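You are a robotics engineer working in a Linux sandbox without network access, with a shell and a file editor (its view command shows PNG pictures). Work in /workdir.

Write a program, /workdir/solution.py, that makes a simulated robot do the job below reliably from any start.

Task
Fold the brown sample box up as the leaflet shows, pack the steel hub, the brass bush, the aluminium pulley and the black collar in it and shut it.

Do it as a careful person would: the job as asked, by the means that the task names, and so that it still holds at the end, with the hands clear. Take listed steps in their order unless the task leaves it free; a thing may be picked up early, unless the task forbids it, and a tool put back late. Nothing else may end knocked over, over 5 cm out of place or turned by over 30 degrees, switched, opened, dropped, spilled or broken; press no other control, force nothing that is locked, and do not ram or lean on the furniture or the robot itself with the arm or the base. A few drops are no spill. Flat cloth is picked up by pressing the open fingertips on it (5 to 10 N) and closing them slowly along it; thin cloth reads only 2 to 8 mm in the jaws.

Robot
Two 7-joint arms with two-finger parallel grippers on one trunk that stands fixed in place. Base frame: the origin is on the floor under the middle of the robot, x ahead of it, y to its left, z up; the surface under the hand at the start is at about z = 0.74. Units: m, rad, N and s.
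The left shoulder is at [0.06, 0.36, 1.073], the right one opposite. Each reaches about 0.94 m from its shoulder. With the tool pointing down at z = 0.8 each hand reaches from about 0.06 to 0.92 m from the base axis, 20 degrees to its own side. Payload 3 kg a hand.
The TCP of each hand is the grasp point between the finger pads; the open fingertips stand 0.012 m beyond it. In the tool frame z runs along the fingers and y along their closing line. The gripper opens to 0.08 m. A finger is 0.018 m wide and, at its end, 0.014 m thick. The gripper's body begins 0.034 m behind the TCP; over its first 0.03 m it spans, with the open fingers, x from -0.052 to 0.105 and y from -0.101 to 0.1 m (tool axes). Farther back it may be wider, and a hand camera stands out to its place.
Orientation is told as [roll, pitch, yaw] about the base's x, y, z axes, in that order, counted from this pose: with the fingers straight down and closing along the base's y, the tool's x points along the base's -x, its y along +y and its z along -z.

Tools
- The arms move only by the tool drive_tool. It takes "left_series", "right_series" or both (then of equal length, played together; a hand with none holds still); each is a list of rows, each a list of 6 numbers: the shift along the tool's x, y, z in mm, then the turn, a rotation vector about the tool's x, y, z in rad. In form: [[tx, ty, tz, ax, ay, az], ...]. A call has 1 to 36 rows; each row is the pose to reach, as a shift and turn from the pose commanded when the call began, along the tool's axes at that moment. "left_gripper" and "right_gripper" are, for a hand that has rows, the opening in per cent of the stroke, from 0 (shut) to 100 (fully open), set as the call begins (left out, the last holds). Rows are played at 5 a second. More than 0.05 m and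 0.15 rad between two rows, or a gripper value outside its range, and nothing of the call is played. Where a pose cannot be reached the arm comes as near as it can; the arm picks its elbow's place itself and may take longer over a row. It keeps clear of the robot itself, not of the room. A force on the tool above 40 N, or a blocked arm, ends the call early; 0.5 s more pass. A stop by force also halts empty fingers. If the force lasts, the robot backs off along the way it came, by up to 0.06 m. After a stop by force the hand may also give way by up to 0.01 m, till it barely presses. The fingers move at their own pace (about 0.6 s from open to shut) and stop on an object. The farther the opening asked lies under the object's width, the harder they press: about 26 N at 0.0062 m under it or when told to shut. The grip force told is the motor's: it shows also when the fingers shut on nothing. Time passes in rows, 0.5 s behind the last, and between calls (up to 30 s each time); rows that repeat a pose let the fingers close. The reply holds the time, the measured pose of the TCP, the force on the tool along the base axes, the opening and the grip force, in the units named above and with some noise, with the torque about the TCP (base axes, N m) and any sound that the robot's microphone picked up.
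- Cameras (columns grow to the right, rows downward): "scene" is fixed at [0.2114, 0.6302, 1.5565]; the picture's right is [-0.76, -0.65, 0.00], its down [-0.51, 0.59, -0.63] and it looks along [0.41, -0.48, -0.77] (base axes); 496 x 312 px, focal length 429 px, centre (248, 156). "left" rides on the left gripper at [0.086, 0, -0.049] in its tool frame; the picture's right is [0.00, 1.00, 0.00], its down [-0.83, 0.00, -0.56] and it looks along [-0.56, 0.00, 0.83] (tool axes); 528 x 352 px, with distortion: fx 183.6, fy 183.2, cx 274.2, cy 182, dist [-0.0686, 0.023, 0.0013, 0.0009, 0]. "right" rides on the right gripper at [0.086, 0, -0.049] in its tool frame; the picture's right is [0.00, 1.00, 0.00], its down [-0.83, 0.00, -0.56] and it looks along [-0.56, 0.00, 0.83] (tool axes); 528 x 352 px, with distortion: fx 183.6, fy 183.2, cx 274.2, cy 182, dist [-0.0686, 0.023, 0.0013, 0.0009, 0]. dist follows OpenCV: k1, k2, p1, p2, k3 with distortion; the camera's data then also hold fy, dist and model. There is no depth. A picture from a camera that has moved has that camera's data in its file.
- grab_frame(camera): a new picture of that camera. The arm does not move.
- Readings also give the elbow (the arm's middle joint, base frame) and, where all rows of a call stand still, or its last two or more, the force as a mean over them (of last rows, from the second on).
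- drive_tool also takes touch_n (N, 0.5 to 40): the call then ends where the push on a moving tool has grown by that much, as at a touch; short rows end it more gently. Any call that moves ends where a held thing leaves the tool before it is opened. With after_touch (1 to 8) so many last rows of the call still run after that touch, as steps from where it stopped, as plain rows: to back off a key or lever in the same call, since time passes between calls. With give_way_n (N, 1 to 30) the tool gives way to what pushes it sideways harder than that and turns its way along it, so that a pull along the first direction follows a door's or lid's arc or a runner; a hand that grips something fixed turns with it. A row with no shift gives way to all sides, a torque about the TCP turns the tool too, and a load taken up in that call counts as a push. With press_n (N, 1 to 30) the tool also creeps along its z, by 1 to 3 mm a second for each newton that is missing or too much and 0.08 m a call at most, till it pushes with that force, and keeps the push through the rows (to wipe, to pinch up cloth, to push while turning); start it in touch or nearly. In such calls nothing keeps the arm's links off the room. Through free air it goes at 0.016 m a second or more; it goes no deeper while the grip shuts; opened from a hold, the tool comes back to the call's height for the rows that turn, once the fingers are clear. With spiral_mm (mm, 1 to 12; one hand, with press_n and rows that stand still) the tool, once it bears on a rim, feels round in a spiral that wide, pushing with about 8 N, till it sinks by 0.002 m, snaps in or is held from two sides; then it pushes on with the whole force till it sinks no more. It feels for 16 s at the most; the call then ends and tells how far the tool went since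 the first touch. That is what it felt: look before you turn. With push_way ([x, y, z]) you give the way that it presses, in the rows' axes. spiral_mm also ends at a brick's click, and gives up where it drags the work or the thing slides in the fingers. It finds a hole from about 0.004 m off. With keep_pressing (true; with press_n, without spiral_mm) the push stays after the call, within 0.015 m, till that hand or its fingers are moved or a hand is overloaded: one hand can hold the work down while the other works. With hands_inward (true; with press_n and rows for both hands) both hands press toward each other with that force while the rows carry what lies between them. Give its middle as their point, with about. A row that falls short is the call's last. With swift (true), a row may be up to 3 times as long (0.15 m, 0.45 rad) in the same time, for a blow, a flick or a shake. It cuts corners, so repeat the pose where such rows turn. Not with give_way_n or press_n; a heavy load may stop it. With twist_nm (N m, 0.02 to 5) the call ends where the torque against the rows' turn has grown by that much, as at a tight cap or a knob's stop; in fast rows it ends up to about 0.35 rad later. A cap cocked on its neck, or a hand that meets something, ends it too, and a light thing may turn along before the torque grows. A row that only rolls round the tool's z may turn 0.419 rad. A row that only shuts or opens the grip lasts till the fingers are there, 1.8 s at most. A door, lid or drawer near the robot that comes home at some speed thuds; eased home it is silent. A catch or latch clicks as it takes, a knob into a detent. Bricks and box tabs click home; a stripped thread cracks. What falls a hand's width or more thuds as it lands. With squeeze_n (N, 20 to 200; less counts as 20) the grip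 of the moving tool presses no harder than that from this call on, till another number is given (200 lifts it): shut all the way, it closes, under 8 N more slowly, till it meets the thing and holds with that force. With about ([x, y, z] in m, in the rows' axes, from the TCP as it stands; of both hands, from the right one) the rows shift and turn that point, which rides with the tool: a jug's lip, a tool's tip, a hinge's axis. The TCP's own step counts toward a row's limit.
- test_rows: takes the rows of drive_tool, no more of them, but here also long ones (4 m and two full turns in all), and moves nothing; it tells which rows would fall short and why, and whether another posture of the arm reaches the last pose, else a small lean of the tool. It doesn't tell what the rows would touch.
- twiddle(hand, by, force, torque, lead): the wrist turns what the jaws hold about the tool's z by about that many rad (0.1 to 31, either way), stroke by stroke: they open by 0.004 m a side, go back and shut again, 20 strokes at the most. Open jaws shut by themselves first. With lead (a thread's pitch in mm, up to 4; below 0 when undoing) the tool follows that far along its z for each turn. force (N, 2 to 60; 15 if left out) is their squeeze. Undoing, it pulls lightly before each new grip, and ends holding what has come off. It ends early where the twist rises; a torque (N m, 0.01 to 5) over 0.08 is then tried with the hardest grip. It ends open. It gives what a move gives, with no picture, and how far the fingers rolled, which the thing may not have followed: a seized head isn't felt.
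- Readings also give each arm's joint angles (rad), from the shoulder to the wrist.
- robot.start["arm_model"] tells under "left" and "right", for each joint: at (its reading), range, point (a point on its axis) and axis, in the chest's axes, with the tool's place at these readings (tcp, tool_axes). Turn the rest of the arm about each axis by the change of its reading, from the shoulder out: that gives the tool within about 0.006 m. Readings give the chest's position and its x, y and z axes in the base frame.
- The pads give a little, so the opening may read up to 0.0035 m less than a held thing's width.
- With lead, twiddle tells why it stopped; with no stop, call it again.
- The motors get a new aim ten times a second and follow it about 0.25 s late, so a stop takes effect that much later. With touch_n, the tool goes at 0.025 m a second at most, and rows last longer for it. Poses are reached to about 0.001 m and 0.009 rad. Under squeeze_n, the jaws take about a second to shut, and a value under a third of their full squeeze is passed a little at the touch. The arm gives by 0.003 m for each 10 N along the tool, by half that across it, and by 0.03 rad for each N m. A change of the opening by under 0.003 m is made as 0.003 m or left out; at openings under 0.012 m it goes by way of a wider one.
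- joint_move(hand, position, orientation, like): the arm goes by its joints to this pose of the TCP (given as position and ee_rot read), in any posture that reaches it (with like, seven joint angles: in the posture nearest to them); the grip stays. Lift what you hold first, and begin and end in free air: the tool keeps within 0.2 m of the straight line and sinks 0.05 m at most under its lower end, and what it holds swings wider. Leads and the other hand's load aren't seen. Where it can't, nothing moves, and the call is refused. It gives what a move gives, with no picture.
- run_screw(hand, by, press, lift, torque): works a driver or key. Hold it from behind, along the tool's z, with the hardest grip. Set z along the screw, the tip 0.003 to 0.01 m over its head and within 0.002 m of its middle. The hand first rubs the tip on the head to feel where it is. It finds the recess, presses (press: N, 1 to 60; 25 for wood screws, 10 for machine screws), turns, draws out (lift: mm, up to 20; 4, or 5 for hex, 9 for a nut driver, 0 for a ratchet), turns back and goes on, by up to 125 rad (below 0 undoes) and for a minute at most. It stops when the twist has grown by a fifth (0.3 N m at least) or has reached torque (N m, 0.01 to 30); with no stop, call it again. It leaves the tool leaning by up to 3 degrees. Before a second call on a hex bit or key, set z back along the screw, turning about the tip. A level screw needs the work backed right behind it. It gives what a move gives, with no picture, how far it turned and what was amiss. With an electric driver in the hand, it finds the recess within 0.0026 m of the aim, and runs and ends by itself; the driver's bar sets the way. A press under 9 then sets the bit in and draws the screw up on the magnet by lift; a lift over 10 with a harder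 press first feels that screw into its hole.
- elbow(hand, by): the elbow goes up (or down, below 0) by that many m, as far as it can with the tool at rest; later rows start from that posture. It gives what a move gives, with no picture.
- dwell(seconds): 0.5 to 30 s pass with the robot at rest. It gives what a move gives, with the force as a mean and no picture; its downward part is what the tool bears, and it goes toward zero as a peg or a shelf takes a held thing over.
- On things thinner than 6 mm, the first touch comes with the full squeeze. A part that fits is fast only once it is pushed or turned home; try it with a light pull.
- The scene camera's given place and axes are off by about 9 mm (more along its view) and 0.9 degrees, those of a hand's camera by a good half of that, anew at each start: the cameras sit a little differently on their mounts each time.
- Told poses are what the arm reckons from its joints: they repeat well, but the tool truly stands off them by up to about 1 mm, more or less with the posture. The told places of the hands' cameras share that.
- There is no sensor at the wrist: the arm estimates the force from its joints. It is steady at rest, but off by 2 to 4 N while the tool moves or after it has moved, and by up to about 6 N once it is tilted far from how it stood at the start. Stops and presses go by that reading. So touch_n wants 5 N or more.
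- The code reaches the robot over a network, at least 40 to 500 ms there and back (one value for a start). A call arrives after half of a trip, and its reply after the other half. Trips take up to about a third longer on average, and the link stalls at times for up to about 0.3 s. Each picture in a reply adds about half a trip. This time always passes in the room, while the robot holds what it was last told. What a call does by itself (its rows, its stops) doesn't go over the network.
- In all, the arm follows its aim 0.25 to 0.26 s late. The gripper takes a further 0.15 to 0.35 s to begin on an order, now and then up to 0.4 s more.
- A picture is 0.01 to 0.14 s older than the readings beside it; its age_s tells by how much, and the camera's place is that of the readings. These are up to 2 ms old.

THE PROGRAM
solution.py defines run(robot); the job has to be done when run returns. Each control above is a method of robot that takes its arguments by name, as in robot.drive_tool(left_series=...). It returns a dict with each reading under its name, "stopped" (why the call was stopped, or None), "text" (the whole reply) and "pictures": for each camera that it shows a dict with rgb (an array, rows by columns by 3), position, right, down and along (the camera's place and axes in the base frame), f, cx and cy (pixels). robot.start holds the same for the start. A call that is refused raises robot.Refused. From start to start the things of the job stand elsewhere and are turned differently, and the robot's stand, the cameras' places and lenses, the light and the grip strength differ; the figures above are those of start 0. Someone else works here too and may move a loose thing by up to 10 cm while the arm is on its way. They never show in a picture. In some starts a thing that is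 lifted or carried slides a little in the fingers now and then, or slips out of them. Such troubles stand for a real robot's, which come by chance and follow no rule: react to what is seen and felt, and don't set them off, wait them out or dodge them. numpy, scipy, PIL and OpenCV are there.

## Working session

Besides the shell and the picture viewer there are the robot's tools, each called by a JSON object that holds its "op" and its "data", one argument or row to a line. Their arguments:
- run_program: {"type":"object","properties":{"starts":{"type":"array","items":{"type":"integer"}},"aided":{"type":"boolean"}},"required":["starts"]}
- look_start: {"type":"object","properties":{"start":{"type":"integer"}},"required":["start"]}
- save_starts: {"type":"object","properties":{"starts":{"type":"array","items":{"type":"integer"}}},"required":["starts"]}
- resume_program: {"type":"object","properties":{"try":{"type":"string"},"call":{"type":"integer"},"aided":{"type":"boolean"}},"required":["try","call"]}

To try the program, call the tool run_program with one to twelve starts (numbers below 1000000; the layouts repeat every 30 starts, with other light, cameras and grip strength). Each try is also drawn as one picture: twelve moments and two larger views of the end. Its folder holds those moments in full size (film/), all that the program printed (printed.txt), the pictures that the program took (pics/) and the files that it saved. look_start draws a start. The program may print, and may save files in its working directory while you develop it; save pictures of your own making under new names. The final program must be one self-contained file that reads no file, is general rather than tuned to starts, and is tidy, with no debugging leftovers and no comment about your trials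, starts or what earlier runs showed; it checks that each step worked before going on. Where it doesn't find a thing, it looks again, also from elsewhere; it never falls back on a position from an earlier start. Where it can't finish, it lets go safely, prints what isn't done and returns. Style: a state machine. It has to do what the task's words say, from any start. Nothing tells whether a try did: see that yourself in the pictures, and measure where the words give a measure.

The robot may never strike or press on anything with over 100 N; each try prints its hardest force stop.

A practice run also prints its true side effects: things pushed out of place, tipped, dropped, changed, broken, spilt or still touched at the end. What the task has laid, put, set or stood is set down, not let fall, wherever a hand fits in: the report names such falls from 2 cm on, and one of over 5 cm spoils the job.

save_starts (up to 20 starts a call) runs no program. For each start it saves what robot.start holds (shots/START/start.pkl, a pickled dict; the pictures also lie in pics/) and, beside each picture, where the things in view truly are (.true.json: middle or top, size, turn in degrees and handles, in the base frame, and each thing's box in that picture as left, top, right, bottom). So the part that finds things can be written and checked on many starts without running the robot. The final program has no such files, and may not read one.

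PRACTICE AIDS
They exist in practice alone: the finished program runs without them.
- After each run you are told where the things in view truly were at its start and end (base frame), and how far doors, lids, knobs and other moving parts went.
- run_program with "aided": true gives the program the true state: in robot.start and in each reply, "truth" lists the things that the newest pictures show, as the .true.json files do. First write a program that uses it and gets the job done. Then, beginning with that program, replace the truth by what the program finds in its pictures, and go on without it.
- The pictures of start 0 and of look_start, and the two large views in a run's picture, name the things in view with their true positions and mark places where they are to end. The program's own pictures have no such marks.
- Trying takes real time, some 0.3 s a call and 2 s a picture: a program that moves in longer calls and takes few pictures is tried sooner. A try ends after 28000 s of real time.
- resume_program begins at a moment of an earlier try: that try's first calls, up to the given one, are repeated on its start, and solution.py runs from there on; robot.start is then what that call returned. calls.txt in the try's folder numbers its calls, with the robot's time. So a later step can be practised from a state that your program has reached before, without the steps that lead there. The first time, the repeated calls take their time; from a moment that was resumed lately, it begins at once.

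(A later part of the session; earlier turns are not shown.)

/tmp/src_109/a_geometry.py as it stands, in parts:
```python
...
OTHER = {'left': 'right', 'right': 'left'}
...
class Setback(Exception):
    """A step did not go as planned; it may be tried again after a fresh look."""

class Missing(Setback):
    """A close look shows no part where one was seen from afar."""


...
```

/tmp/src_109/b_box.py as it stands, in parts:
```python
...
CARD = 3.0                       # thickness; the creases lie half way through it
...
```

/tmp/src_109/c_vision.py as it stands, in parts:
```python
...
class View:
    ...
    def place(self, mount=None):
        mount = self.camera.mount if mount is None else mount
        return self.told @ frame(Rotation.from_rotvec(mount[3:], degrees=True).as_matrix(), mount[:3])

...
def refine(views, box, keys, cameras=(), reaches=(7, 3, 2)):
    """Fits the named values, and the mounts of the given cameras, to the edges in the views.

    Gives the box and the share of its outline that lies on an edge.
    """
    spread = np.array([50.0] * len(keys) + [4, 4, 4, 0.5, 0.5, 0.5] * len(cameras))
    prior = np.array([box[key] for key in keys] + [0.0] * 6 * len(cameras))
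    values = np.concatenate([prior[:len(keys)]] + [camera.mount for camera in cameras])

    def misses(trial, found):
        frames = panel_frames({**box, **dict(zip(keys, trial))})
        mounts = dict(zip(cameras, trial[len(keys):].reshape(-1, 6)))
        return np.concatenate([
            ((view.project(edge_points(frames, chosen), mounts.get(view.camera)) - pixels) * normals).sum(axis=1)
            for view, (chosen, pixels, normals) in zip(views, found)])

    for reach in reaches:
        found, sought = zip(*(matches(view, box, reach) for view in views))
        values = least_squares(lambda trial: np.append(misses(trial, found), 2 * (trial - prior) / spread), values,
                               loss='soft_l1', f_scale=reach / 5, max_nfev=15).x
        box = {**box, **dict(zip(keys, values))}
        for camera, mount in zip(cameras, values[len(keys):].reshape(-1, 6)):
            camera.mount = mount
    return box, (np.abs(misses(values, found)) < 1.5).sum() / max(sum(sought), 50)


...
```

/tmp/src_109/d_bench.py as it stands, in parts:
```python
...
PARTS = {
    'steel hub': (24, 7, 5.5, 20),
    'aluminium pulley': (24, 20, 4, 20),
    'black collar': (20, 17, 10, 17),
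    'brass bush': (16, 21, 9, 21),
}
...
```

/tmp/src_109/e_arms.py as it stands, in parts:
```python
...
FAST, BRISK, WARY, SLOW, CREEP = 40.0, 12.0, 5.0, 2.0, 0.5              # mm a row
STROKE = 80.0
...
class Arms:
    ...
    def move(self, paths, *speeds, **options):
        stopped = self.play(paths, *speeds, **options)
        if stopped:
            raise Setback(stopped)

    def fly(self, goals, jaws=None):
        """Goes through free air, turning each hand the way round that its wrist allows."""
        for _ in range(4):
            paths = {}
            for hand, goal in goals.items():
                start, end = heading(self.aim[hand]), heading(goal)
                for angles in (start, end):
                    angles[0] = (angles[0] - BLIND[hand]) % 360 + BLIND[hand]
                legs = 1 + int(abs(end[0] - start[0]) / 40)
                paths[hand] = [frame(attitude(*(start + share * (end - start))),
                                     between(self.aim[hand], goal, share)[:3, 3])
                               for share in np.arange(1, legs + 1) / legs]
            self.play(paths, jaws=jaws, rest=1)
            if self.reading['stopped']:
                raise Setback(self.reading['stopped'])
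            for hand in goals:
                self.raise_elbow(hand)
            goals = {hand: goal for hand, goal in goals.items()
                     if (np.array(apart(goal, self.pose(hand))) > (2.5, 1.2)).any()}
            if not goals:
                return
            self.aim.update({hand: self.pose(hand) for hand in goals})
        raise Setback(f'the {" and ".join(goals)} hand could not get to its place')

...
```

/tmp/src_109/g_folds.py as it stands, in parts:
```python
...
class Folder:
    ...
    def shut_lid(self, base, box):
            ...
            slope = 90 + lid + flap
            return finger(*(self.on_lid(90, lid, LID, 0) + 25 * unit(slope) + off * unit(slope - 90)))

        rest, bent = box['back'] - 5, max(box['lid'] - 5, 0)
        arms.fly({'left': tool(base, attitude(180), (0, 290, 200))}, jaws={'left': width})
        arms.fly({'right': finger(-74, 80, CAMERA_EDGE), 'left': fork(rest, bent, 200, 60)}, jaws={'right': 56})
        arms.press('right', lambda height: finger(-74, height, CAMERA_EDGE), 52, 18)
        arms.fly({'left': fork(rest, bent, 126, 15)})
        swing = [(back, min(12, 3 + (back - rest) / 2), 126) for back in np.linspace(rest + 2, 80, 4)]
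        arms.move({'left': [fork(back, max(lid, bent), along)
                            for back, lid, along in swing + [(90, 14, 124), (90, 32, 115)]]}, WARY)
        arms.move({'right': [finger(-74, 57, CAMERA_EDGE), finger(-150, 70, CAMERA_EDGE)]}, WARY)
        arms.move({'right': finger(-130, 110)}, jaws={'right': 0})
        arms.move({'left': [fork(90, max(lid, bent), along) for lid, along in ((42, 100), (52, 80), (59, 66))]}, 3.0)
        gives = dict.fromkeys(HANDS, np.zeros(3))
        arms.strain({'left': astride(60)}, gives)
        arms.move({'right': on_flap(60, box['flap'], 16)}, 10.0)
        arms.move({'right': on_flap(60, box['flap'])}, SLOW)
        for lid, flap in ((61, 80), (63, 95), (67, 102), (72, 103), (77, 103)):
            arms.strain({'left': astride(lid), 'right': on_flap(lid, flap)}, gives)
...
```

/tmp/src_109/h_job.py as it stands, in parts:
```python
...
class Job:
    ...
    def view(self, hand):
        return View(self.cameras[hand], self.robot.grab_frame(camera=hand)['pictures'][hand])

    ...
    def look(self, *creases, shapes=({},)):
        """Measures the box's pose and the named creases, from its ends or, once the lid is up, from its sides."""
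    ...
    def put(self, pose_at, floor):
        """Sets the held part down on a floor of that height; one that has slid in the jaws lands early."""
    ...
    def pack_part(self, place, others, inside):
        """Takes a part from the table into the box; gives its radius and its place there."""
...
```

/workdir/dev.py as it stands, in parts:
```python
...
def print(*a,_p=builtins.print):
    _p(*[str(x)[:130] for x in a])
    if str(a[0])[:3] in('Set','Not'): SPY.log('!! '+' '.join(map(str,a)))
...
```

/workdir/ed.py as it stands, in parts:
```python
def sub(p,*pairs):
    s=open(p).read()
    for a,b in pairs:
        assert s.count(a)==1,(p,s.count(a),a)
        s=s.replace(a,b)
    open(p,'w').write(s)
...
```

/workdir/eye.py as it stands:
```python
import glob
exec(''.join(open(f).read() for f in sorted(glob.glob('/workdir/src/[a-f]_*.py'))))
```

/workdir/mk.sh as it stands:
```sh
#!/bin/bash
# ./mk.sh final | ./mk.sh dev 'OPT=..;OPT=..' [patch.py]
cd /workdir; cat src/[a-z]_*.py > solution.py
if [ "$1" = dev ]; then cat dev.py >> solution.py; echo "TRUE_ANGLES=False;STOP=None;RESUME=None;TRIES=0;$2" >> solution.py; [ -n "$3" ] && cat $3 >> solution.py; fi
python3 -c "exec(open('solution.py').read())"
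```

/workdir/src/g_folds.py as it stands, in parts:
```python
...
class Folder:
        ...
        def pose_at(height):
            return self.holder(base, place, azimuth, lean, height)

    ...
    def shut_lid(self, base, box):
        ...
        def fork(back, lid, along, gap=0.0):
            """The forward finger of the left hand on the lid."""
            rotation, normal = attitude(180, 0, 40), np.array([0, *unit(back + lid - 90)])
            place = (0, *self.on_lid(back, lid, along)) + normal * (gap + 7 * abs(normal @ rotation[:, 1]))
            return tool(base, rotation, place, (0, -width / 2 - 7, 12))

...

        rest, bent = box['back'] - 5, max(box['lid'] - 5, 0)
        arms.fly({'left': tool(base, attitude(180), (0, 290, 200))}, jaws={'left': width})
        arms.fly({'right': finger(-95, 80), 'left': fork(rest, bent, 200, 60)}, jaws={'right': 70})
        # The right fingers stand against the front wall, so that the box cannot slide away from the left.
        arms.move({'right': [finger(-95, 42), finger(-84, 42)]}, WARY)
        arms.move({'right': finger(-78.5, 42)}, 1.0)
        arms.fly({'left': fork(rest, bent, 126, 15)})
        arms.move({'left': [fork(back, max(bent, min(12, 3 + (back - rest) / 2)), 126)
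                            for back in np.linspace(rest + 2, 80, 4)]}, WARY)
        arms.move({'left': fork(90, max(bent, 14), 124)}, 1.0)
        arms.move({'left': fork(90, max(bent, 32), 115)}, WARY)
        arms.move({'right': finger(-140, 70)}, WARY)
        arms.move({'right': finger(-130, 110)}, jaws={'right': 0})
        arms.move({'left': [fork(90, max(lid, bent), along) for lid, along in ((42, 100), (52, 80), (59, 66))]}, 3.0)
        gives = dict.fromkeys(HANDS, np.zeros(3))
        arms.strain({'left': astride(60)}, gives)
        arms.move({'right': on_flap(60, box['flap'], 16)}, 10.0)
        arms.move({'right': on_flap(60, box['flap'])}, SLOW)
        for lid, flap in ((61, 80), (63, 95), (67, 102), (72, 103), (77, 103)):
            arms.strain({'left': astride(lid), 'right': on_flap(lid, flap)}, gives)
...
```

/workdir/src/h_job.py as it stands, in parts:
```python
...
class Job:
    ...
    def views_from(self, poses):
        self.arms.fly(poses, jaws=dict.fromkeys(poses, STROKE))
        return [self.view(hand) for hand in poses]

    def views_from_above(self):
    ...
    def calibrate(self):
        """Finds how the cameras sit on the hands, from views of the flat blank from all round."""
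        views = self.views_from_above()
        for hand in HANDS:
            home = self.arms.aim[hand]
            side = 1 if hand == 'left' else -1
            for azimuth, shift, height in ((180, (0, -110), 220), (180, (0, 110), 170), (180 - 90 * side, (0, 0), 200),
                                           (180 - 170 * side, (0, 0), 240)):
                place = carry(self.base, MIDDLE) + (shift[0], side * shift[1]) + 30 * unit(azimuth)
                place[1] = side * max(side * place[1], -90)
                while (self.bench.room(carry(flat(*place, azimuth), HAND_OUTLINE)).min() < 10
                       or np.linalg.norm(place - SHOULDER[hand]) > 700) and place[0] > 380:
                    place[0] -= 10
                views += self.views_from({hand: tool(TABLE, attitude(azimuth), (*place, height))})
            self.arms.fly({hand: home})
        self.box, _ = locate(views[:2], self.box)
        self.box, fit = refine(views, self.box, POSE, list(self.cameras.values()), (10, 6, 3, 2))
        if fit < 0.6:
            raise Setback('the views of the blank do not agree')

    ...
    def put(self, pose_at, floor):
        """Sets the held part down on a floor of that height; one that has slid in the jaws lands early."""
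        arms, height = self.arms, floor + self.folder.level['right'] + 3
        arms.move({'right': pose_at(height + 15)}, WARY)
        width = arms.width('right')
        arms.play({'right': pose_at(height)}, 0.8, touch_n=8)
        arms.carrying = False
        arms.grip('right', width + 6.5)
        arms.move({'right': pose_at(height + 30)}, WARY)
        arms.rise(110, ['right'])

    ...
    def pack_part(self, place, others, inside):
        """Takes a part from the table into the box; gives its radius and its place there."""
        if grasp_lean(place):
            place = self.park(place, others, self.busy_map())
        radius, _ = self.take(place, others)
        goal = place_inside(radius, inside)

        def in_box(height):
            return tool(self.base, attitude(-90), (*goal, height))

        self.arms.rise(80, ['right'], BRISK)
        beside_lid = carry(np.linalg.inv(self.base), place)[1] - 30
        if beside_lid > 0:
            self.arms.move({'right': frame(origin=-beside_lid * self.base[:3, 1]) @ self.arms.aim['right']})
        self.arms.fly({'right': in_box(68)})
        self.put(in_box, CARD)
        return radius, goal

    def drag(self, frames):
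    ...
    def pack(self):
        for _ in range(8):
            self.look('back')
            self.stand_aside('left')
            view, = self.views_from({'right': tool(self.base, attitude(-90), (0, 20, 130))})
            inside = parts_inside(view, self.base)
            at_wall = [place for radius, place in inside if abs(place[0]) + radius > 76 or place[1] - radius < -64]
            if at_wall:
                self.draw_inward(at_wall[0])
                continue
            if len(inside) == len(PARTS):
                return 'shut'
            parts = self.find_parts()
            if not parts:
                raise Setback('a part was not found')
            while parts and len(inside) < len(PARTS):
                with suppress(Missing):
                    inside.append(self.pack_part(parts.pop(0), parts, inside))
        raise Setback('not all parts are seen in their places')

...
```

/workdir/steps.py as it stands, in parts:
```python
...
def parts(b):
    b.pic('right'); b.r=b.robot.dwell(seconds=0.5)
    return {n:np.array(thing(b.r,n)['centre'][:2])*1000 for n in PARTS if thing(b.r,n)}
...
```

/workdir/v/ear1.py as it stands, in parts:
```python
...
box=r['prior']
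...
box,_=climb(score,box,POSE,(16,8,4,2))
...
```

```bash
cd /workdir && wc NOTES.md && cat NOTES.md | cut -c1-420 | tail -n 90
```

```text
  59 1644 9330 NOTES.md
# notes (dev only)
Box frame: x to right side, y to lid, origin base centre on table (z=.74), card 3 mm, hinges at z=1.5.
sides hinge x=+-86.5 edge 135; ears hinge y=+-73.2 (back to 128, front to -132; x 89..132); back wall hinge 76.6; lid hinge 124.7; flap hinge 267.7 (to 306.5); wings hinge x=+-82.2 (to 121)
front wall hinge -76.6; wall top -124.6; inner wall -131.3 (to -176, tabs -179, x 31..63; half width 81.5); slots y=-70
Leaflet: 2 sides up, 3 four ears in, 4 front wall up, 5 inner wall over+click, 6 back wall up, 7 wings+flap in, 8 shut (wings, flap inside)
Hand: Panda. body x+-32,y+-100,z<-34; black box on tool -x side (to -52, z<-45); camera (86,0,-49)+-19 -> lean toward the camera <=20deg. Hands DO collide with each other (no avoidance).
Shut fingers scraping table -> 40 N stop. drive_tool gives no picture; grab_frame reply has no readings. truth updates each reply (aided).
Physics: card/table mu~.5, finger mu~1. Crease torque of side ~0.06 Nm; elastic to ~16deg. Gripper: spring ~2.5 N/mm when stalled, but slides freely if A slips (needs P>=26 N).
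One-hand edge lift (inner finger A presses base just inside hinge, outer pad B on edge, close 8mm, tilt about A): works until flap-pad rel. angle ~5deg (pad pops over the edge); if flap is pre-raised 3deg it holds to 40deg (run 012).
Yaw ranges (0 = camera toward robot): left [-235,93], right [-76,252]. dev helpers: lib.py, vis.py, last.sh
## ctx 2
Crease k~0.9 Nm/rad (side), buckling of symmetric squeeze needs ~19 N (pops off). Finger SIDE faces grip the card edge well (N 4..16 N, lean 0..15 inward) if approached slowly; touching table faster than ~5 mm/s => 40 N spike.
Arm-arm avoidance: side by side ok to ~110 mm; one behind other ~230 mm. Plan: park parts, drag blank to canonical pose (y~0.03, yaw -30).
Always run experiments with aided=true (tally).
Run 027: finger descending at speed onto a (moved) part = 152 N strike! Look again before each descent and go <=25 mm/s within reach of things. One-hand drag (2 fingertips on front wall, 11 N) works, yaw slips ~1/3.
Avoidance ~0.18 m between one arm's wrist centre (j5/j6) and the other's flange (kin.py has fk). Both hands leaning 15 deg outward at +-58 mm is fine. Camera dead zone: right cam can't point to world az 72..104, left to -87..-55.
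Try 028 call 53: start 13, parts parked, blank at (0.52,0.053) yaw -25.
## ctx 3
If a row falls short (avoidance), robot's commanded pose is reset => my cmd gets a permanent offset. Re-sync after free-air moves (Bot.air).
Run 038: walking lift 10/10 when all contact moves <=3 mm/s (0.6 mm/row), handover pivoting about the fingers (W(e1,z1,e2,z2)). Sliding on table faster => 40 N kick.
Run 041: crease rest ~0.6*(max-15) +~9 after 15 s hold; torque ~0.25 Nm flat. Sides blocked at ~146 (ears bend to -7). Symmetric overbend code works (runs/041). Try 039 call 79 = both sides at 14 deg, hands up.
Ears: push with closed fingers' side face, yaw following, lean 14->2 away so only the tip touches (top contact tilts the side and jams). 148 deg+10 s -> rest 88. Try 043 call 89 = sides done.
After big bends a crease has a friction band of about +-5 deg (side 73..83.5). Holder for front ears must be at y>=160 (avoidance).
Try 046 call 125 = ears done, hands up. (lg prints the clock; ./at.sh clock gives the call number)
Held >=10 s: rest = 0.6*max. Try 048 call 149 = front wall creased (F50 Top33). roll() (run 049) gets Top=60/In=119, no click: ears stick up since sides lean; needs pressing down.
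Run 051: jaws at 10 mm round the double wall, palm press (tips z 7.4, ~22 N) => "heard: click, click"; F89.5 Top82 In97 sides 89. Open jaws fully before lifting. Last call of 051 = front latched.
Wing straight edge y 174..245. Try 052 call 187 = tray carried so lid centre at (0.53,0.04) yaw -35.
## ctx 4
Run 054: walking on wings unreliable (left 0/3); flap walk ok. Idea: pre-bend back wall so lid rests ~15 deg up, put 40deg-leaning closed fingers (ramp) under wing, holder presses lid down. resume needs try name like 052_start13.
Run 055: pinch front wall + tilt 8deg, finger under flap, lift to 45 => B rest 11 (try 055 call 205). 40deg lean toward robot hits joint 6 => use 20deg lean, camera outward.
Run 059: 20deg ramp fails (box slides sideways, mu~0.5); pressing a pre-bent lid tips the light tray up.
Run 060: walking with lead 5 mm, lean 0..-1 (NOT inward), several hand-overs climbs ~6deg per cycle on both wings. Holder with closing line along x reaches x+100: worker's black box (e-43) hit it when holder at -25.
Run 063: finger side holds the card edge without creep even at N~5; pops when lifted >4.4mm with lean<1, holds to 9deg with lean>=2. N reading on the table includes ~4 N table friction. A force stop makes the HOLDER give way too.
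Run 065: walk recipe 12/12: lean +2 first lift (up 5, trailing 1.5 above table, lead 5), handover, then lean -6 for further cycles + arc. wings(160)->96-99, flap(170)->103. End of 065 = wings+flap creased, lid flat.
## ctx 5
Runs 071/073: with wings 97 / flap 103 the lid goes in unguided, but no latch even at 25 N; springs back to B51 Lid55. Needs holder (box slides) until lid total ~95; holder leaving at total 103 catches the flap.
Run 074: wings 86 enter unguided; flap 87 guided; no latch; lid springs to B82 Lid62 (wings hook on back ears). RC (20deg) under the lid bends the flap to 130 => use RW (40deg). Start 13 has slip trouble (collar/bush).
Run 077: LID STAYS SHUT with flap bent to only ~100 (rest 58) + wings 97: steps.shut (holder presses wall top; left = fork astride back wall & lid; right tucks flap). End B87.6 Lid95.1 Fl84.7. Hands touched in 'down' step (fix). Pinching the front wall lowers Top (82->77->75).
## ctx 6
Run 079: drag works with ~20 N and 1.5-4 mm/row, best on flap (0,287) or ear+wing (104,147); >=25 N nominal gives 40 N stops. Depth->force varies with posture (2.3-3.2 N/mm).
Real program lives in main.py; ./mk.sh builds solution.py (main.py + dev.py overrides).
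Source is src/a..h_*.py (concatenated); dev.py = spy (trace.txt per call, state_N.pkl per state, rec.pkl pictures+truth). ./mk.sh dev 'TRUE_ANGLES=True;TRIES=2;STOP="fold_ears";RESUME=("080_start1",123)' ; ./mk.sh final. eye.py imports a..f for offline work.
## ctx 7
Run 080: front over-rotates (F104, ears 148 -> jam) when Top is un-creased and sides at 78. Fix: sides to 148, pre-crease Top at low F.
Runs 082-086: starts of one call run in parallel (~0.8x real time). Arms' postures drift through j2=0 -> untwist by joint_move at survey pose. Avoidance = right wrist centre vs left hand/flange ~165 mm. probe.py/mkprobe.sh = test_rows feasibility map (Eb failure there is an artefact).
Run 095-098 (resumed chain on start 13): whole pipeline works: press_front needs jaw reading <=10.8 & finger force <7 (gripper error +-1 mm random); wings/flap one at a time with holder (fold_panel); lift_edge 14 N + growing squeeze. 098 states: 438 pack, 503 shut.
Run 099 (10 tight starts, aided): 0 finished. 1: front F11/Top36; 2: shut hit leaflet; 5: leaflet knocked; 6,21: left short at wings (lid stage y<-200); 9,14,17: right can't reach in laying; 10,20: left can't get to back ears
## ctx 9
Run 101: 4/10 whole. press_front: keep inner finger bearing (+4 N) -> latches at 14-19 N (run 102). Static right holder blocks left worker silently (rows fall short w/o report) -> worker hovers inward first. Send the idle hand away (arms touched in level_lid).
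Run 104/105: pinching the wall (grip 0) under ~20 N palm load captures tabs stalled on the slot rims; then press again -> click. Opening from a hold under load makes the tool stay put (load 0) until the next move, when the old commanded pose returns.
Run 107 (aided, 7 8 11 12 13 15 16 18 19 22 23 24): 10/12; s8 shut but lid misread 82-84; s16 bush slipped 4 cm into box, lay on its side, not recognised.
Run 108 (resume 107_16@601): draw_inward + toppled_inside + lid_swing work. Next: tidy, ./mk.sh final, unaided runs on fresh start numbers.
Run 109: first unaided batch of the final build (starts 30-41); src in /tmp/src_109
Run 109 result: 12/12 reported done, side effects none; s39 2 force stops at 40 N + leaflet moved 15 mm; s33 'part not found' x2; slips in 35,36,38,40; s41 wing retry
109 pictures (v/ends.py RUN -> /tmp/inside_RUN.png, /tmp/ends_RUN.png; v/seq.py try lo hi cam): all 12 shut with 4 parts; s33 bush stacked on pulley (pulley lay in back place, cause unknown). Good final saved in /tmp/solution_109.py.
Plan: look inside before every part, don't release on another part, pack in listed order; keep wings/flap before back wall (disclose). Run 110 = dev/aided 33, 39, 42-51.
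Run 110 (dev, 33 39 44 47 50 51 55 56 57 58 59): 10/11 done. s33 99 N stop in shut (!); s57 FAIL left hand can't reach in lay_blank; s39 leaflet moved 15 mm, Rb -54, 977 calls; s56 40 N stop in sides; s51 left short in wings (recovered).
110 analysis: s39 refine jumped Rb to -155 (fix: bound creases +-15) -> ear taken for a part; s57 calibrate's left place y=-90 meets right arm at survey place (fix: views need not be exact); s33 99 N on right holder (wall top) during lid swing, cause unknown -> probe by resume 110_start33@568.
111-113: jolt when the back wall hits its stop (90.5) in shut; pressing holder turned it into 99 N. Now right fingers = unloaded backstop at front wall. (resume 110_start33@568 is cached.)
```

```bash
cd /workdir && cat dev.py; cat tr.sh; cat v/ends.py; cat v/ear1.py; cat /tmp/p_pose.py; ls v | head -80; ls | head -50
```

```text
# ================================================================ dev
import pickle, os, sys, time, traceback
np.set_printoptions(precision=1, suppress=True, linewidth=220)
TN={'left side':'left side','right side':'right side','left front ear':'left front ear','right front ear':'right front ear','left back ear':'left back ear','right back ear':'right back ear','front wall':'front','wall top':'top','inner wall':'inner','back wall':'back','lid':'lid','left lid wing':'left wing','right lid wing':'right wing','lid flap':'flap'}
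SN=dict(zip(TN.values(),'Ls Rs Lf Rf Lb Rb F Top In B Lid Lw Rw Fl'.split()))
PIV={'left side':(-86.5,0),'right side':(86.5,0),'back':(0,76.6),'front':(0,-76.6)}
BOTH=False
class Spy:
    def __init__(s,robot):
        s.r=robot; s.start=robot.start; s.Refused=robot.Refused; s.n=0; s.true=new_box(0,0,0); s.parts={}; s.pics=[]; s.clock=0; s.trace=[]; s.eat(robot.start)
    def eat(s,r):
        s.clock=r.get('clock',s.clock)
        th={t['name'].replace('brown sample box','').strip():t for t in r.get('truth',[])}
        for k,t in th.items():
            if k in TN: s.true[TN[k]]=t['now']
            if k=='leaflet':
                p=np.array(t['centre'])*1000
                if s.leaf is None: s.leaf=p
                if np.linalg.norm(p-s.leaf)>1.5: s.log(f"!! leaflet moved {p-s.leaf}"); s.leaf=p
            if k in PARTS:
                p=np.array(t['centre'])*1000-TABLE_TOP
                if k in s.parts and np.linalg.norm(p-s.parts[k])>4: s.log(f"   {k} -> {p}")
                s.parts[k]=p
        if '' in th and 'lid' in th and 'back wall' not in th and 'pivot' in th['lid']:
            d=np.array(th['lid']['pivot'])*1000-np.array(th['']['centre'])*1000; s.true['back']=bearing((d[:2]@unit(th['']['yaw']+90)-78.3,d[2]))
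        if '' in th:
            A=[(0,0)]; B=[th['']['centre'][:2]]
            for k,t in th.items():
                if k in TN and TN[k] in PIV and 'pivot' in t: A.append(PIV[TN[k]]); B.append(t['pivot'][:2])
            if abs(s.true['back'])<1 and abs(s.true['lid'])<1:
                for k,p in (('lid',(0,124.7)),('lid flap',(0,267.7))):
                    if k in th and 'pivot' in th[k]: A.append(p); B.append(th[k]['pivot'][:2])
            A=np.array(A,float); B=np.array(B)*1000; a=(A-A.mean(0))@[1,1j]; c=(B-B.mean(0))@[1,1j]
            y=np.degrees(np.angle((a.conj()*c).sum()+3000*np.exp(1j*np.radians(th['']['yaw'])))); o=B.mean(0)-carry(flat(0,0,y),A.mean(0))
            s.true.update(x=o[0],y=o[1],yaw=y)
        return r
    def call(s,name,kw):
        r=s.eat(getattr(s.r,name)(**kw)); s.n+=1
        if name=='grab_frame': s.pics.append((kw['camera'],r['pictures'][kw['camera']]))
        else:
            fr=[f for f in traceback.extract_stack() if f.name not in('call','drive_tool','dwell','play','drive','move','<module>')][-2:]
            o=f"{s.n} t{s.clock:.0f} {'/'.join(f.name+':'+str(f.lineno) for f in fr)}"
            inv=np.linalg.inv(box_frame(s.true))
            for h in HANDS:
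                P=inv@frame(Rotation.from_euler('xyz',r[h+'_ee_rot']).as_matrix()@DOWN,1000*np.array(r[h+'_position'])-TABLE_TOP)
                if h+'_series' in kw or BOTH or r['stopped']: o+=f" {h[0].upper()}({','.join(f'{v:.1f}' for v in carry(P,TIP))})F({','.join(f'{v:.0f}' for v in inv[:3,:3]@r[h+'_contact_force'])})w{1000*r[h+'_width']:.{int(0.002<r[h+'_width']<.017)}f}"+(f"g{r[h+'_finger_force']:.0f}" if 0.002<r[h+'_width']<.017 else '')
                if h+'_series' in kw or kw.get('hand')==h:
                    w=carry(frame(Rotation.from_euler('xyz',r[h+'_ee_rot']).as_matrix()@DOWN,1000*np.array(r[h+'_position'])),(0,0,-210))[:2]-SHOULDER[h]; sw=(1000*np.array(r[h+'_elbow'][:2])-SHOULDER[h])@unit(bearing(w)+90)
                    if abs(sw)>60 and (fr[-1].name=='fly' or name=='elbow') or name=='elbow': o+=f" e{h[0]}{sw:.0f}j{r[h+'_joint angles'][0]:.1f},{r[h+'_joint angles'][2]:.1f}"
            ex=[l for l in r['text'].splitlines() if ('heard' in l or ':' not in l[:45]) and 'joints allow' not in l]
            if any('short by' in l for l in ex) or name=='joint_move': ex=[l[-90:] for l in ex]+[str(np.round(r[h+'_joint angles'],1)) for h in HANDS]
            s.log(o+' | '+s.angles(True)+' '+' '.join(ex)[:200]+(' STOP '+r['stopped'][:110] if r['stopped'] else ''))
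        return r
    last={}; leaf=None
    def angles(s,changed=False):
        ks=[k for k in SN if (abs(s.true[k]-s.last.get(k,0))>0.8 if changed else abs(s.true[k])>1.5)]
        if changed: s.last.update({k:s.true[k] for k in ks})
        return ' '.join(f"{SN[k]}{s.true[k]:.0f}" for k in ks)
    def log(s,t):
        with open('trace.txt','a') as f: f.write(t+'\n')
    def drive_tool(s,**kw): return s.call('drive_tool',kw)
    def dwell(s,**kw): return s.call('dwell',kw)
    def grab_frame(s,**kw): return s.call('grab_frame',kw)
    def __getattr__(s,name): return lambda **kw: s.call(name,kw)
def say(t):
    SPY.log(f'# [{SPY.n}] '+t)
    if t[:2] in('en',) or t[:2]=='==' and RESUME: print(f'[{SPY.n}] {t}')
_locate=locate; REC=[]
def locate(views,box,creases=()):
    t=time.time(); out,fit=_locate(views,box,creases); T=SPY.true
    REC.append(dict(kind='locate',n=SPY.n,pics=[v.raw for v in views],cams={h:(c.balance,c.mount) for h,c in JOB.cameras.items()},prior=dict(box),creases=creases,true=dict(T),parts=dict(SPY.parts)))
    if AIDED:
        e=np.linalg.inv(box_frame(T))@box_frame(out)
        say(f"look err({e[0,3]:.1f},{e[1,3]:.1f},{bearing(e[:,0]):.1f}) fit{fit:.2f} "+' '.join(f"{SN[k]}{T[k]:.0f}{out[k]-T[k]:+.0f}" for k in creases))
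        if TRUE_ANGLES:
            out={**out,**{k:T[k] for k in CREASES}}
            if apart(e,TABLE)[0]>2.5 or fit<.5: out,fit=refine(views,{**out,**{k:T[k] for k in POSE}},POSE); fit=max(fit,.6)
    else: say(f"look ({out['x']:.0f},{out['y']:.0f},{out['yaw']:.1f}) fit{fit:.2f} "+' '.join(f"{SN[k]}{out[k]:.0f}" for k in creases))
    return out,fit
_fit_part=fit_part
def fit_part(view,centres,floor=0.0,*a):
    out=_fit_part(view,centres,floor,*a)
    if not floor or len(a[0])==4: REC.append(dict(kind='part',n=SPY.n,pics=[view.raw],cams={h:(c.balance,c.mount) for h,c in JOB.cameras.items()},place=centres.mean(0),floor=floor,true=dict(SPY.true),parts=dict(SPY.parts)))
    say(f"part{' in box' if floor else ''} {out and out[0]} {out and (out[1]-SPY.parts.get(out[0],np.zeros(3))[:2])}"); return out
_spot=spot_parts
def spot_parts(views,box,bench):
    out=_spot(views,box,bench)
    say('spots '+' '.join(f"{min(np.linalg.norm(p-q[:2]) for q in SPY.parts.values()):.0f}" if SPY.parts else str(p) for p in out)); return out
class DevJob(Job):
    def view(self,hand):
        v=Job.view(self,hand); v.raw=SPY.pics.pop(); return v
    def calibrate(self):
        n=len(REC); vs=[]; old=self.view
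        self.view=lambda h: (vs.append(old(h)),vs[-1])[1]
        try: Job.calibrate(self)
        finally: del self.view; REC.append(dict(kind='calib',n=SPY.n,pics=[v.raw for v in vs],true=dict(SPY.true),prior=dict(self.box),parts=dict(SPY.parts)))
        e=np.linalg.inv(box_frame(SPY.true))@self.base
        say(f"calib err({e[0,3]:.1f},{e[1,3]:.1f},{bearing(e[:,0]):.2f}) {[c.mount for c in self.cameras.values()]}".replace('array',''))
def wrap(name):
    def f(self):
        st=dict(box=self.box,bench=self.bench and vars(self.bench),places=list(self.places.values()),cams={h:(c.balance,c.mount) for h,c in self.cameras.items()},level=self.folder.level,state=name,true=SPY.true,parts=SPY.parts,aim=self.arms.aim,extra={k:v for k,v in vars(self).items() if k not in('robot','arms','folder','cameras','box','bench','places')})
        pickle.dump(st,open(f'state_{SPY.n}.pkl','wb')); say(f"== {name} {SPY.angles()}"+(f" {np.array(st['places'],int).tolist()}" if name=='lay_blank' else ''))
        if name==STOP: return None
        return getattr(Job,name)(self)
    return f
for k in Job.STEPS: setattr(DevJob,k,wrap(k))
import builtins
def print(*a,_p=builtins.print):
    _p(*[str(x)[:130] for x in a])
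    if str(a[0])[:3] in('Set','Not'): SPY.log('!! '+' '.join(map(str,a)))
def run(robot):
    global SPY,JOB,AIDED
    AIDED='truth' in robot.start; SPY=Spy(robot); JOB=DevJob(SPY); state='survey'
    if RESUME:
        st=pickle.load(open(f'/workdir/runs/{RESUME[0]}/state_{RESUME[1]}.pkl','rb')); SPY.n=RESUME[1]; AIDED=True
        JOB.box=st['box']; JOB.bench=Bench.__new__(Bench); vars(JOB.bench).update(st['bench']); JOB.places=dict(zip((EDGE_STAGE,TRAY_STAGE,WING_STAGE,LID_STAGE),st['places'])); vars(JOB).update(st['extra'])
        for h,(b,m) in st['cams'].items(): JOB.cameras[h].balance=b; JOB.cameras[h].mount=m
        JOB.folder.level=st['level']; state=st['state']; SPY.true=st['true']; SPY.parts=st['parts']; JOB.arms.aim=st['aim']
    if TRIES: Job.TRIES=TRIES
    try: JOB.run(state)
    finally:
        say('end '+SPY.angles()+f" clicks{JOB.arms.clicks} "+' '.join(str(carry(np.linalg.inv(box_frame(SPY.true)),p)) for p in SPY.parts.values())); pickle.dump(REC,open('rec.pkl','wb'))
#!/bin/bash
# ./tr.sh RUN [from-pattern] [n]
f=$(ls -d /workdir/runs/$1*/ | head -1)trace.txt
awk -v p="${2:-.}" '$0~p && !d {d=1} d' $f | grep -v -E "hold_down:[0-9]+/(press|fly)|views_from|untwist|withdraw|raise_elbow" | sed -E 's/^([0-9]+) t[0-9]+ ([a-z_]+:[0-9]+\/)?/\1 /; s/ e[lr]-?[0-9]+j[-0-9.,]+//g; s/ +\| +$//; s/\(the readings.*//' | cut -c1-${4:-170} | head -n ${3:-60}
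import sys,glob,json,re,numpy as np
from PIL import Image,ImageDraw
run=sys.argv[1]
dirs=sorted(glob.glob(f'runs/{run}_start*'),key=lambda d:int(d.split('start')[1]))
tiles=[];ends=[]
for d in dirs:
    js=sorted(glob.glob(d+'/pics/*right.json'),key=lambda p:int(re.findall(r'(\d+)_right',p)[0]))
    best=None
    for p in js:
        c=json.load(open(p)); z=c['position'][2]
        if abs(z-(0.74+0.130+0.061))<0.004: best=p
    im=Image.open(best.replace('.json','.png')).convert('RGB').crop((124,70,424,290)) if best else Image.new('RGB',(300,220))
    ImageDraw.Draw(im).text((3,3),d.split('_')[1]+' '+(best or '').split('/')[-1],fill=(255,255,0)); tiles.append(im)
    e=Image.open(sorted(glob.glob(d+'/film/*.png'))[-1]).convert('RGB'); e=e.resize((400,int(400*e.height/e.width)),Image.LANCZOS)
    ImageDraw.Draw(e).text((3,3),d.split('_')[1],fill=(255,255,0)); ends.append(e)
for name,ts in (('inside',tiles),('ends',ends)):
    w,h=ts[0].size; M=Image.new('RGB',(4*w,((len(ts)+3)//4)*h))
    for i,t in enumerate(ts): M.paste(t,((i%4)*w,(i//4)*h))
    M.save(f'/tmp/{name}_{run}.png')
import sys,pickle; sys.path.insert(0,'/workdir')
from eye import *
rec=pickle.load(open('runs/110_start39/rec.pkl','rb'))
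r=[r for r in rec if r['kind']=='locate' and r['n']==290][0]
print({k:round(v,1) for k,v in r['prior'].items()}); print({k:round(v,1) for k,v in r['true'].items()}); print(r['creases'])
cams={}
for h,(b,m) in r['cams'].items(): c=Camera(); c.balance=b; c.mount=m; cams[h]=c
views=[View(cams[h],p) for h,p in r['pics']]
box=r['prior']
def score(trial): return overlap(views, trial) - sum(abs(trial[name] - r['prior'][name]) for name in r['creases'])
box,_=climb(score,box,POSE,(16,8,4,2))
print([(a,round(score({**box,'right back ear':a}))) for a in (-160,-90,-40,-20,-12,-6,0,6,12,30,60,90)])
for reaches in ((7,),(7,3),(7,3,2)):
    b,f=refine(views,box,POSE+r['creases'],reaches=reaches); print({k:round(b[k],1) for k in POSE+r['creases']},f)
ims=[]
for v in views:
    im=np.clip(v.rgb*1.2,0,255).astype(np.uint8).copy(); im=cv2.resize(im,None,fx=1.5,fy=1.5)
    for p in v.project(edge_points(panel_frames(b))): cv2.circle(im,tuple(int(x) for x in np.clip(p*1.5,-9,2000)),1,(255,0,0),-1)
    ims.append(im)
cv2.imwrite('/tmp/ear.png',np.hstack(ims)[...,::-1])
_call=Spy.call
def call(s,name,kw):
    r=_call(s,name,kw)
    if name!='grab_frame' and 574<s.n<600:
        th={t['name'].replace('brown sample box','').strip():t for t in r.get('truth',[])}
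        e=np.linalg.inv(JOB.base)@box_frame(s.true)
        s.log(" ".join(str(carry(np.linalg.inv(JOB.base),p)[:2]) for p in s.parts.values())+f"      box at {e[0,3]:.1f},{e[1,3]:.1f},{bearing(e[:,0]):.1f} "+' '.join(f"{k[:9]} z{1000*th[k]['centre'][2]-740:.1f}" for k in ('','back wall','left side') if k in th))
    return r
Spy.call=call
a.png
all.png
all0.png
all1.png
all2.png
all_benches.pkl
ang.py
arm.py
arm1.py
arm2.py
arm3.py
avg.npy
b.png
bench3.py
benches.pkl
blank.png
cal.py
col.py
drag1.py
ear1.py
ends.py
ext.py
front.py
hyp.py
inbox.py
inbox2.py
inbox3.py
latch.py
lay0.png
lay1.png
lid1.py
like2.py
like3.py
mock.py
ontable.py
ov.png
ov.py
p.png
parts.py
parts2.py
plan.png
plan.py
plan2.py
rec.png
s0_left.png
s0_right.png
s0_scene.png
seq.py
showrec.py
spot.py
spot2.py
t.png
__pycache__
at.sh
dev.py
ed.py
eye.py
fing.pkl
kin.py
last.sh
lay.py
lib.py
mk.sh
mkprobe.sh
pics
probe.py
runs
shots
solution.py
src
start0
steps.py
tr.sh
v
vis.py
x.py
```

```bash
cd /workdir && cp -r src /tmp/src_114 && cat eye.py ed.py && PYTHONPATH=. python3 - <<'EOF'
from ed import *
sub('src/g_folds.py',("""        arms.move({'left': [fork(back, max(bent, min(12, 3 + (back - rest) / 2)), 126)
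                            for back in np.linspace(rest + 2, 80, 4)]}, WARY)
        arms.move({'left': fork(90, max(bent, 14), 124)}, 1.0)
        arms.move({'left': fork(90, max(bent, 32), 115)}, WARY)
""","""        swing = [(back, min(12, 3 + (back - rest) / 2), 126) for back in np.linspace(rest + 2, 80, 4)]
        arms.move({'left': [fork(back, max(lid, bent), along)
                            for back, lid, along in swing + [(90, 14, 124), (90, 32, 115)]]}, WARY)
"""))
sub('src/c_vision.py',("""                               loss='soft_l1', f_scale=reach / 5, max_nfev=15).x""",
"""                               bounds=(prior - 15, prior + 15), loss='soft_l1', f_scale=reach / 5, max_nfev=15).x"""))
sub('src/a_geometry.py',('''class Missing(Setback):''','''class Short(Setback):
    """A hand has not got all the way to a pose in free air."""


class Missing(Setback):'''))
sub('src/e_arms.py',("""        raise Setback(f'the {" and ".join(goals)} hand could not get to its place')""","""        raise Short(f'the {" and ".join(goals)} hand could not get to its place')"""))
sub('src/h_job.py',("""        self.arms.fly(poses, jaws=dict.fromkeys(poses, STROKE))
        return [self.view(hand) for hand in poses]
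""","""        with suppress(Short):                    # a picture from near by serves as well
            self.arms.fly(poses, jaws=dict.fromkeys(poses, STROKE))
        return [self.view(hand) for hand in poses]
"""),
("""                place[1] = side * max(side * place[1], -90)
""","""                place[1] = side * max(side * place[1], side * self.SURVEY_PLACES[OTHER[hand]][1] + 170)
"""),
("""            while parts and len(inside) < len(PARTS):
                with suppress(Missing):
                    inside.append(self.pack_part(parts.pop(0), parts, inside))
""","""            for number, place in enumerate(parts):
                with suppress(Missing):
                    self.pack_part(place, parts[:number] + parts[number + 1:], inside)
                    break
"""),
("""        for _ in range(8):
            self.look('back')""","""        for _ in range(10):
            self.look('back')"""),
('''        """Takes a part from the table into the box; gives its radius and its place there."""''','''        """Takes a part from the table to a free place in the box."""'''),
("""        self.put(in_box, CARD)
        return radius, goal
""","""        self.put(in_box, CARD)
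"""),
("""        arms.move({'right': pose_at(height + 15)}, WARY)""","""        arms.move({'right': pose_at(height + 23)}, WARY)"""),
)
EOF
python3 v/ear1.py; ls runs | tail -30
```

```text
import glob
exec(''.join(open(f).read() for f in sorted(glob.glob('/workdir/src/[a-f]_*.py'))))
def sub(p,*pairs):
    s=open(p).read()
    for a,b in pairs:
        assert s.count(a)==1,(p,s.count(a),a)
        s=s.replace(a,b)
    open(p,'w').write(s)
def swap(p,start,end,new):
    s=open(p).read(); assert s.count(start)==1,(start,s.count(start)); i=s.index(start); j=s.index(end,i+1) if end else len(s)
    open(p,'w').write(s[:i]+new+s[j:])
{'x': np.float64(435.5), 'y': np.float64(-70.0), 'yaw': np.float64(-27.1), 'front': 0.0, 'top': 0.0, 'inner': 0.0, 'back': 0.0, 'lid': 0.0, 'flap': 0.0, 'left side': np.float64(87.0), 'left front ear': 85, 'left back ear': 0.0, 'left wing': 0.0, 'right side': np.float64(87.1), 'right front ear': 85, 'right back ear': 0.0, 'right wing': 0.0}
{'x': np.float64(434.5), 'y': np.float64(-70.0), 'yaw': np.float64(-27.5), 'front': 0.0, 'top': -0.2, 'inner': 0.2, 'back': np.float64(-1.2), 'lid': 0.0, 'flap': 0.0, 'left side': 79.8, 'left front ear': 86.0, 'left back ear': -0.9, 'left wing': 0.1, 'right side': 81.1, 'right front ear': 83.3, 'right back ear': -7.3, 'right wing': 0.1}
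('left back ear', 'right back ear')
[(-160, 50959), (-90, 50571), (-40, 51022), (-20, 51430), (-12, 51599), (-6, 51586), (0, 51488), (6, 51379), (12, 51283), (30, 51171), (60, 51136), (90, 51106)]
{'x': np.float64(434.9), 'y': np.float64(-69.9), 'yaw': np.float64(-27.1), 'left back ear': np.float64(-4.8), 'right back ear': np.float64(-9.1)} 0.6366279069767442
{'x': np.float64(435.0), 'y': np.float64(-69.9), 'yaw': np.float64(-27.1), 'left back ear': np.float64(-5.3), 'right back ear': np.float64(-9.0)} 0.6324786324786325
{'x': np.float64(435.4), 'y': np.float64(-70.0), 'yaw': np.float64(-27.0), 'left back ear': np.float64(-5.5), 'right back ear': np.float64(-8.7)} 0.6381766381766382
107_start7
107_start8
108_start16
109_start30
109_start31
109_start32
109_start33
109_start34
109_start35
109_start36
109_start37
109_start38
109_start39
109_start40
109_start41
110_start33
110_start39
110_start44
110_start47
110_start50
110_start51
110_start55
110_start56
110_start57
110_start58
110_start59
111_start33
112_start33
113_start33
114_start33
```

```bash
cd /workdir && nproc && cat > v/reg.py <<'EOF'
import sys,pickle,glob,numpy as np
from multiprocessing import Pool
def load(d):
    g={}; exec(''.join(open(f).read() for f in sorted(glob.glob(d+'/[a-f]_*.py'))),g); return g
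G={'old':load('/tmp/src_114'),'new':load('/workdir/src')}
def job(a):
    run,i=a; r=RECS[run][i]; out={}
    for k,g in G.items():
        cams={}
        for h,(b,m) in r['cams'].items(): c=g['Camera'](); c.balance=b; c.mount=m; cams[h]=c
        views=[g['View'](cams[h],p) for h,p in r['pics']]
        b,f=g['locate'](views,r['prior'],r['creases'])
        e=np.linalg.inv(g['box_frame'](r['true']))@g['box_frame'](b)
        out[k]=(np.hypot(*e[:2,3]),abs(g['bearing'](e[:,0])),max([abs(b[c]-r['true'][c]) for c in r['creases']]+[0]),f)
    return run,r['n'],r['creases'],out
RECS={d:[r for r in pickle.load(open(d+'/rec.pkl','rb')) if r['kind']=='locate'] for d in sorted(glob.glob('runs/110_start*'))[:7]}
jobs=[(d,i) for d in RECS for i in range(len(RECS[d]))]
with Pool(6) as p: res=p.map(job,jobs)
for k in G:
    A=np.array([o[k] for *_,o in res]); print(k,len(A),np.round(np.percentile(A,[50,90,99],axis=0),2).tolist())
for run,n,c,o in res:
    d=np.abs(np.subtract(o['old'],o['new']))
    if (d>(0.7,0.4,3,0.1)).any(): print(run,n,c,np.round(o['old'],2),np.round(o['new'],2))
EOF
OMP_NUM_THREADS=1 OPENBLAS_NUM_THREADS=1 timeout 560 python3 v/reg.py
```

```text
2
old 349 [[0.87, 0.15, 0.41, 0.82], [1.56, 0.42, 3.52, 0.97], [4.85, 0.74, 25.51, 0.99]]
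new 349 [[0.87, 0.15, 0.47, 0.82], [1.56, 0.42, 3.74, 0.97], [5.03, 0.74, 24.16, 0.99]]
runs/110_start33 631 ('back', 'lid') [ 1.27  0.11 17.1   0.83] [1.   0.09 9.15 0.82]
runs/110_start39 290 ('left back ear', 'right back ear') [  0.51   0.37 148.34   0.58] [0.84 0.46 4.6  0.64]
runs/110_start39 963 ('back', 'lid') [ 0.63  0.47 12.82  0.81] [ 3.46  0.13 12.85  0.56]
runs/110_start44 693 ('back', 'lid') [1.58 0.07 0.18 0.84] [5.01 0.45 6.74 0.56]
runs/110_start47 689 ('back', 'lid') [0.53 0.21 0.87 0.87] [0.64 0.25 4.53 0.87]
```

```bash
cd /workdir && cat > v/reg2.py <<'EOF'
import sys,pickle,glob,numpy as np
def load(d):
    g={}; exec(''.join(open(f).read() for f in sorted(glob.glob(d+'/[a-f]_*.py'))),g); return g
G={'old':load('/tmp/src_114'),'new':load('/workdir/src')}
for d,n in (('110_start39',963),('110_start44',693),('110_start47',689),('110_start33',631)):
    for r in pickle.load(open(f'runs/{d}/rec.pkl','rb')):
        if r['kind']=='locate' and r['n']==n:
            for k,g in G.items():
                cams={}
                for h,(b,m) in r['cams'].items(): c=g['Camera'](); c.balance=b; c.mount=m; cams[h]=c
                views=[g['View'](cams[h],p) for h,p in r['pics']]
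                b,f=g['locate'](views,r['prior'],r['creases'])
                e=np.linalg.inv(g['box_frame'](r['true']))@g['box_frame'](b)
                print(d,k,'prior',[round(float(r['prior'][c])) for c in r['creases']],'true',[round(float(r['true'][c])) for c in r['creases']],'got',[round(float(b[c])) for c in r['creases']],np.round(e[:2,3],1),round(f,2),g['overlap'](views,b))
EOF
python3 v/reg2.py
```

```text
110_start39 old prior [88, 90] true [87, 92] got [88, 91] [-0.1  0.6] 0.8 19069.0
110_start39 new prior [88, 90] true [87, 92] got [88, 91] [-0.1  0.6] 0.8 19069.0
110_start39 old prior [52, 55] true [87, 92] got [88, 104] [-0.3  0.5] 0.81 19103.0
110_start39 new prior [52, 55] true [87, 92] got [81, 104] [-0.5 -3.4] 0.56 18807.0
110_start44 old prior [88, 90] true [88, 91] got [88, 91] [-1.1 -1.2] 0.84 19153.0
110_start44 new prior [88, 90] true [88, 91] got [88, 91] [-1.1 -1.2] 0.84 19153.0
110_start44 old prior [52, 55] true [88, 91] got [88, 91] [-1.  -1.2] 0.84 19152.0
110_start44 new prior [52, 55] true [88, 91] got [81, 98] [-0.9 -4.9] 0.56 18798.0
110_start47 old prior [88, 90] true [87, 91] got [88, 91] [-0.4  0.3] 0.87 19506.0
110_start47 new prior [88, 90] true [87, 91] got [88, 91] [-0.4  0.3] 0.87 19506.0
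110_start47 old prior [52, 55] true [87, 91] got [88, 91] [-0.4  0.3] 0.87 19507.0
110_start47 new prior [52, 55] true [87, 91] got [87, 96] [-0.6 -0.2] 0.87 19542.0
110_start33 old prior [88, 90] true [87, 91] got [88, 90] [-0.8  1. ] 0.83 18701.0
110_start33 new prior [88, 90] true [87, 91] got [88, 90] [-0.8  1. ] 0.83 18701.0
110_start33 old prior [52, 55] true [87, 91] got [88, 108] [-0.8  1. ] 0.83 18643.0
110_start33 new prior [52, 55] true [87, 91] got [87, 100] [-0.9  0.3] 0.82 18698.0
```

```bash
cd /workdir && sed -i 's/bounds=(prior - 15, prior + 15)/bounds=(prior - 25, prior + 25)/' src/c_vision.py && python3 v/ear1.py | tail -3 && python3 v/reg2.py | grep new
```

```text
{'x': np.float64(434.9), 'y': np.float64(-69.9), 'yaw': np.float64(-27.1), 'left back ear': np.float64(-4.8), 'right back ear': np.float64(-9.1)} 0.6366279069767442
{'x': np.float64(435.0), 'y': np.float64(-69.9), 'yaw': np.float64(-27.1), 'left back ear': np.float64(-5.3), 'right back ear': np.float64(-9.0)} 0.6324786324786325
{'x': np.float64(435.4), 'y': np.float64(-70.0), 'yaw': np.float64(-27.0), 'left back ear': np.float64(-5.5), 'right back ear': np.float64(-8.7)} 0.6381766381766382
110_start39 new prior [88, 90] true [87, 92] got [88, 91] [-0.1  0.6] 0.8 19069.0
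110_start39 new prior [52, 55] true [87, 92] got [88, 104] [-0.3  0.5] 0.81 19103.0
110_start44 new prior [88, 90] true [88, 91] got [88, 91] [-1.1 -1.2] 0.84 19153.0
110_start44 new prior [52, 55] true [88, 91] got [88, 91] [-1.  -1.2] 0.84 19152.0
110_start47 new prior [88, 90] true [87, 91] got [88, 91] [-0.4  0.3] 0.87 19506.0
110_start47 new prior [52, 55] true [87, 91] got [88, 91] [-0.4  0.3] 0.87 19507.0
110_start33 new prior [88, 90] true [87, 91] got [88, 90] [-0.8  1. ] 0.83 18701.0
110_start33 new prior [52, 55] true [87, 91] got [88, 108] [-0.8  1. ] 0.83 18643.0
```

```bash
cd /workdir && ./mk.sh dev 'TRIES=5'
```

```text
(no output)
```

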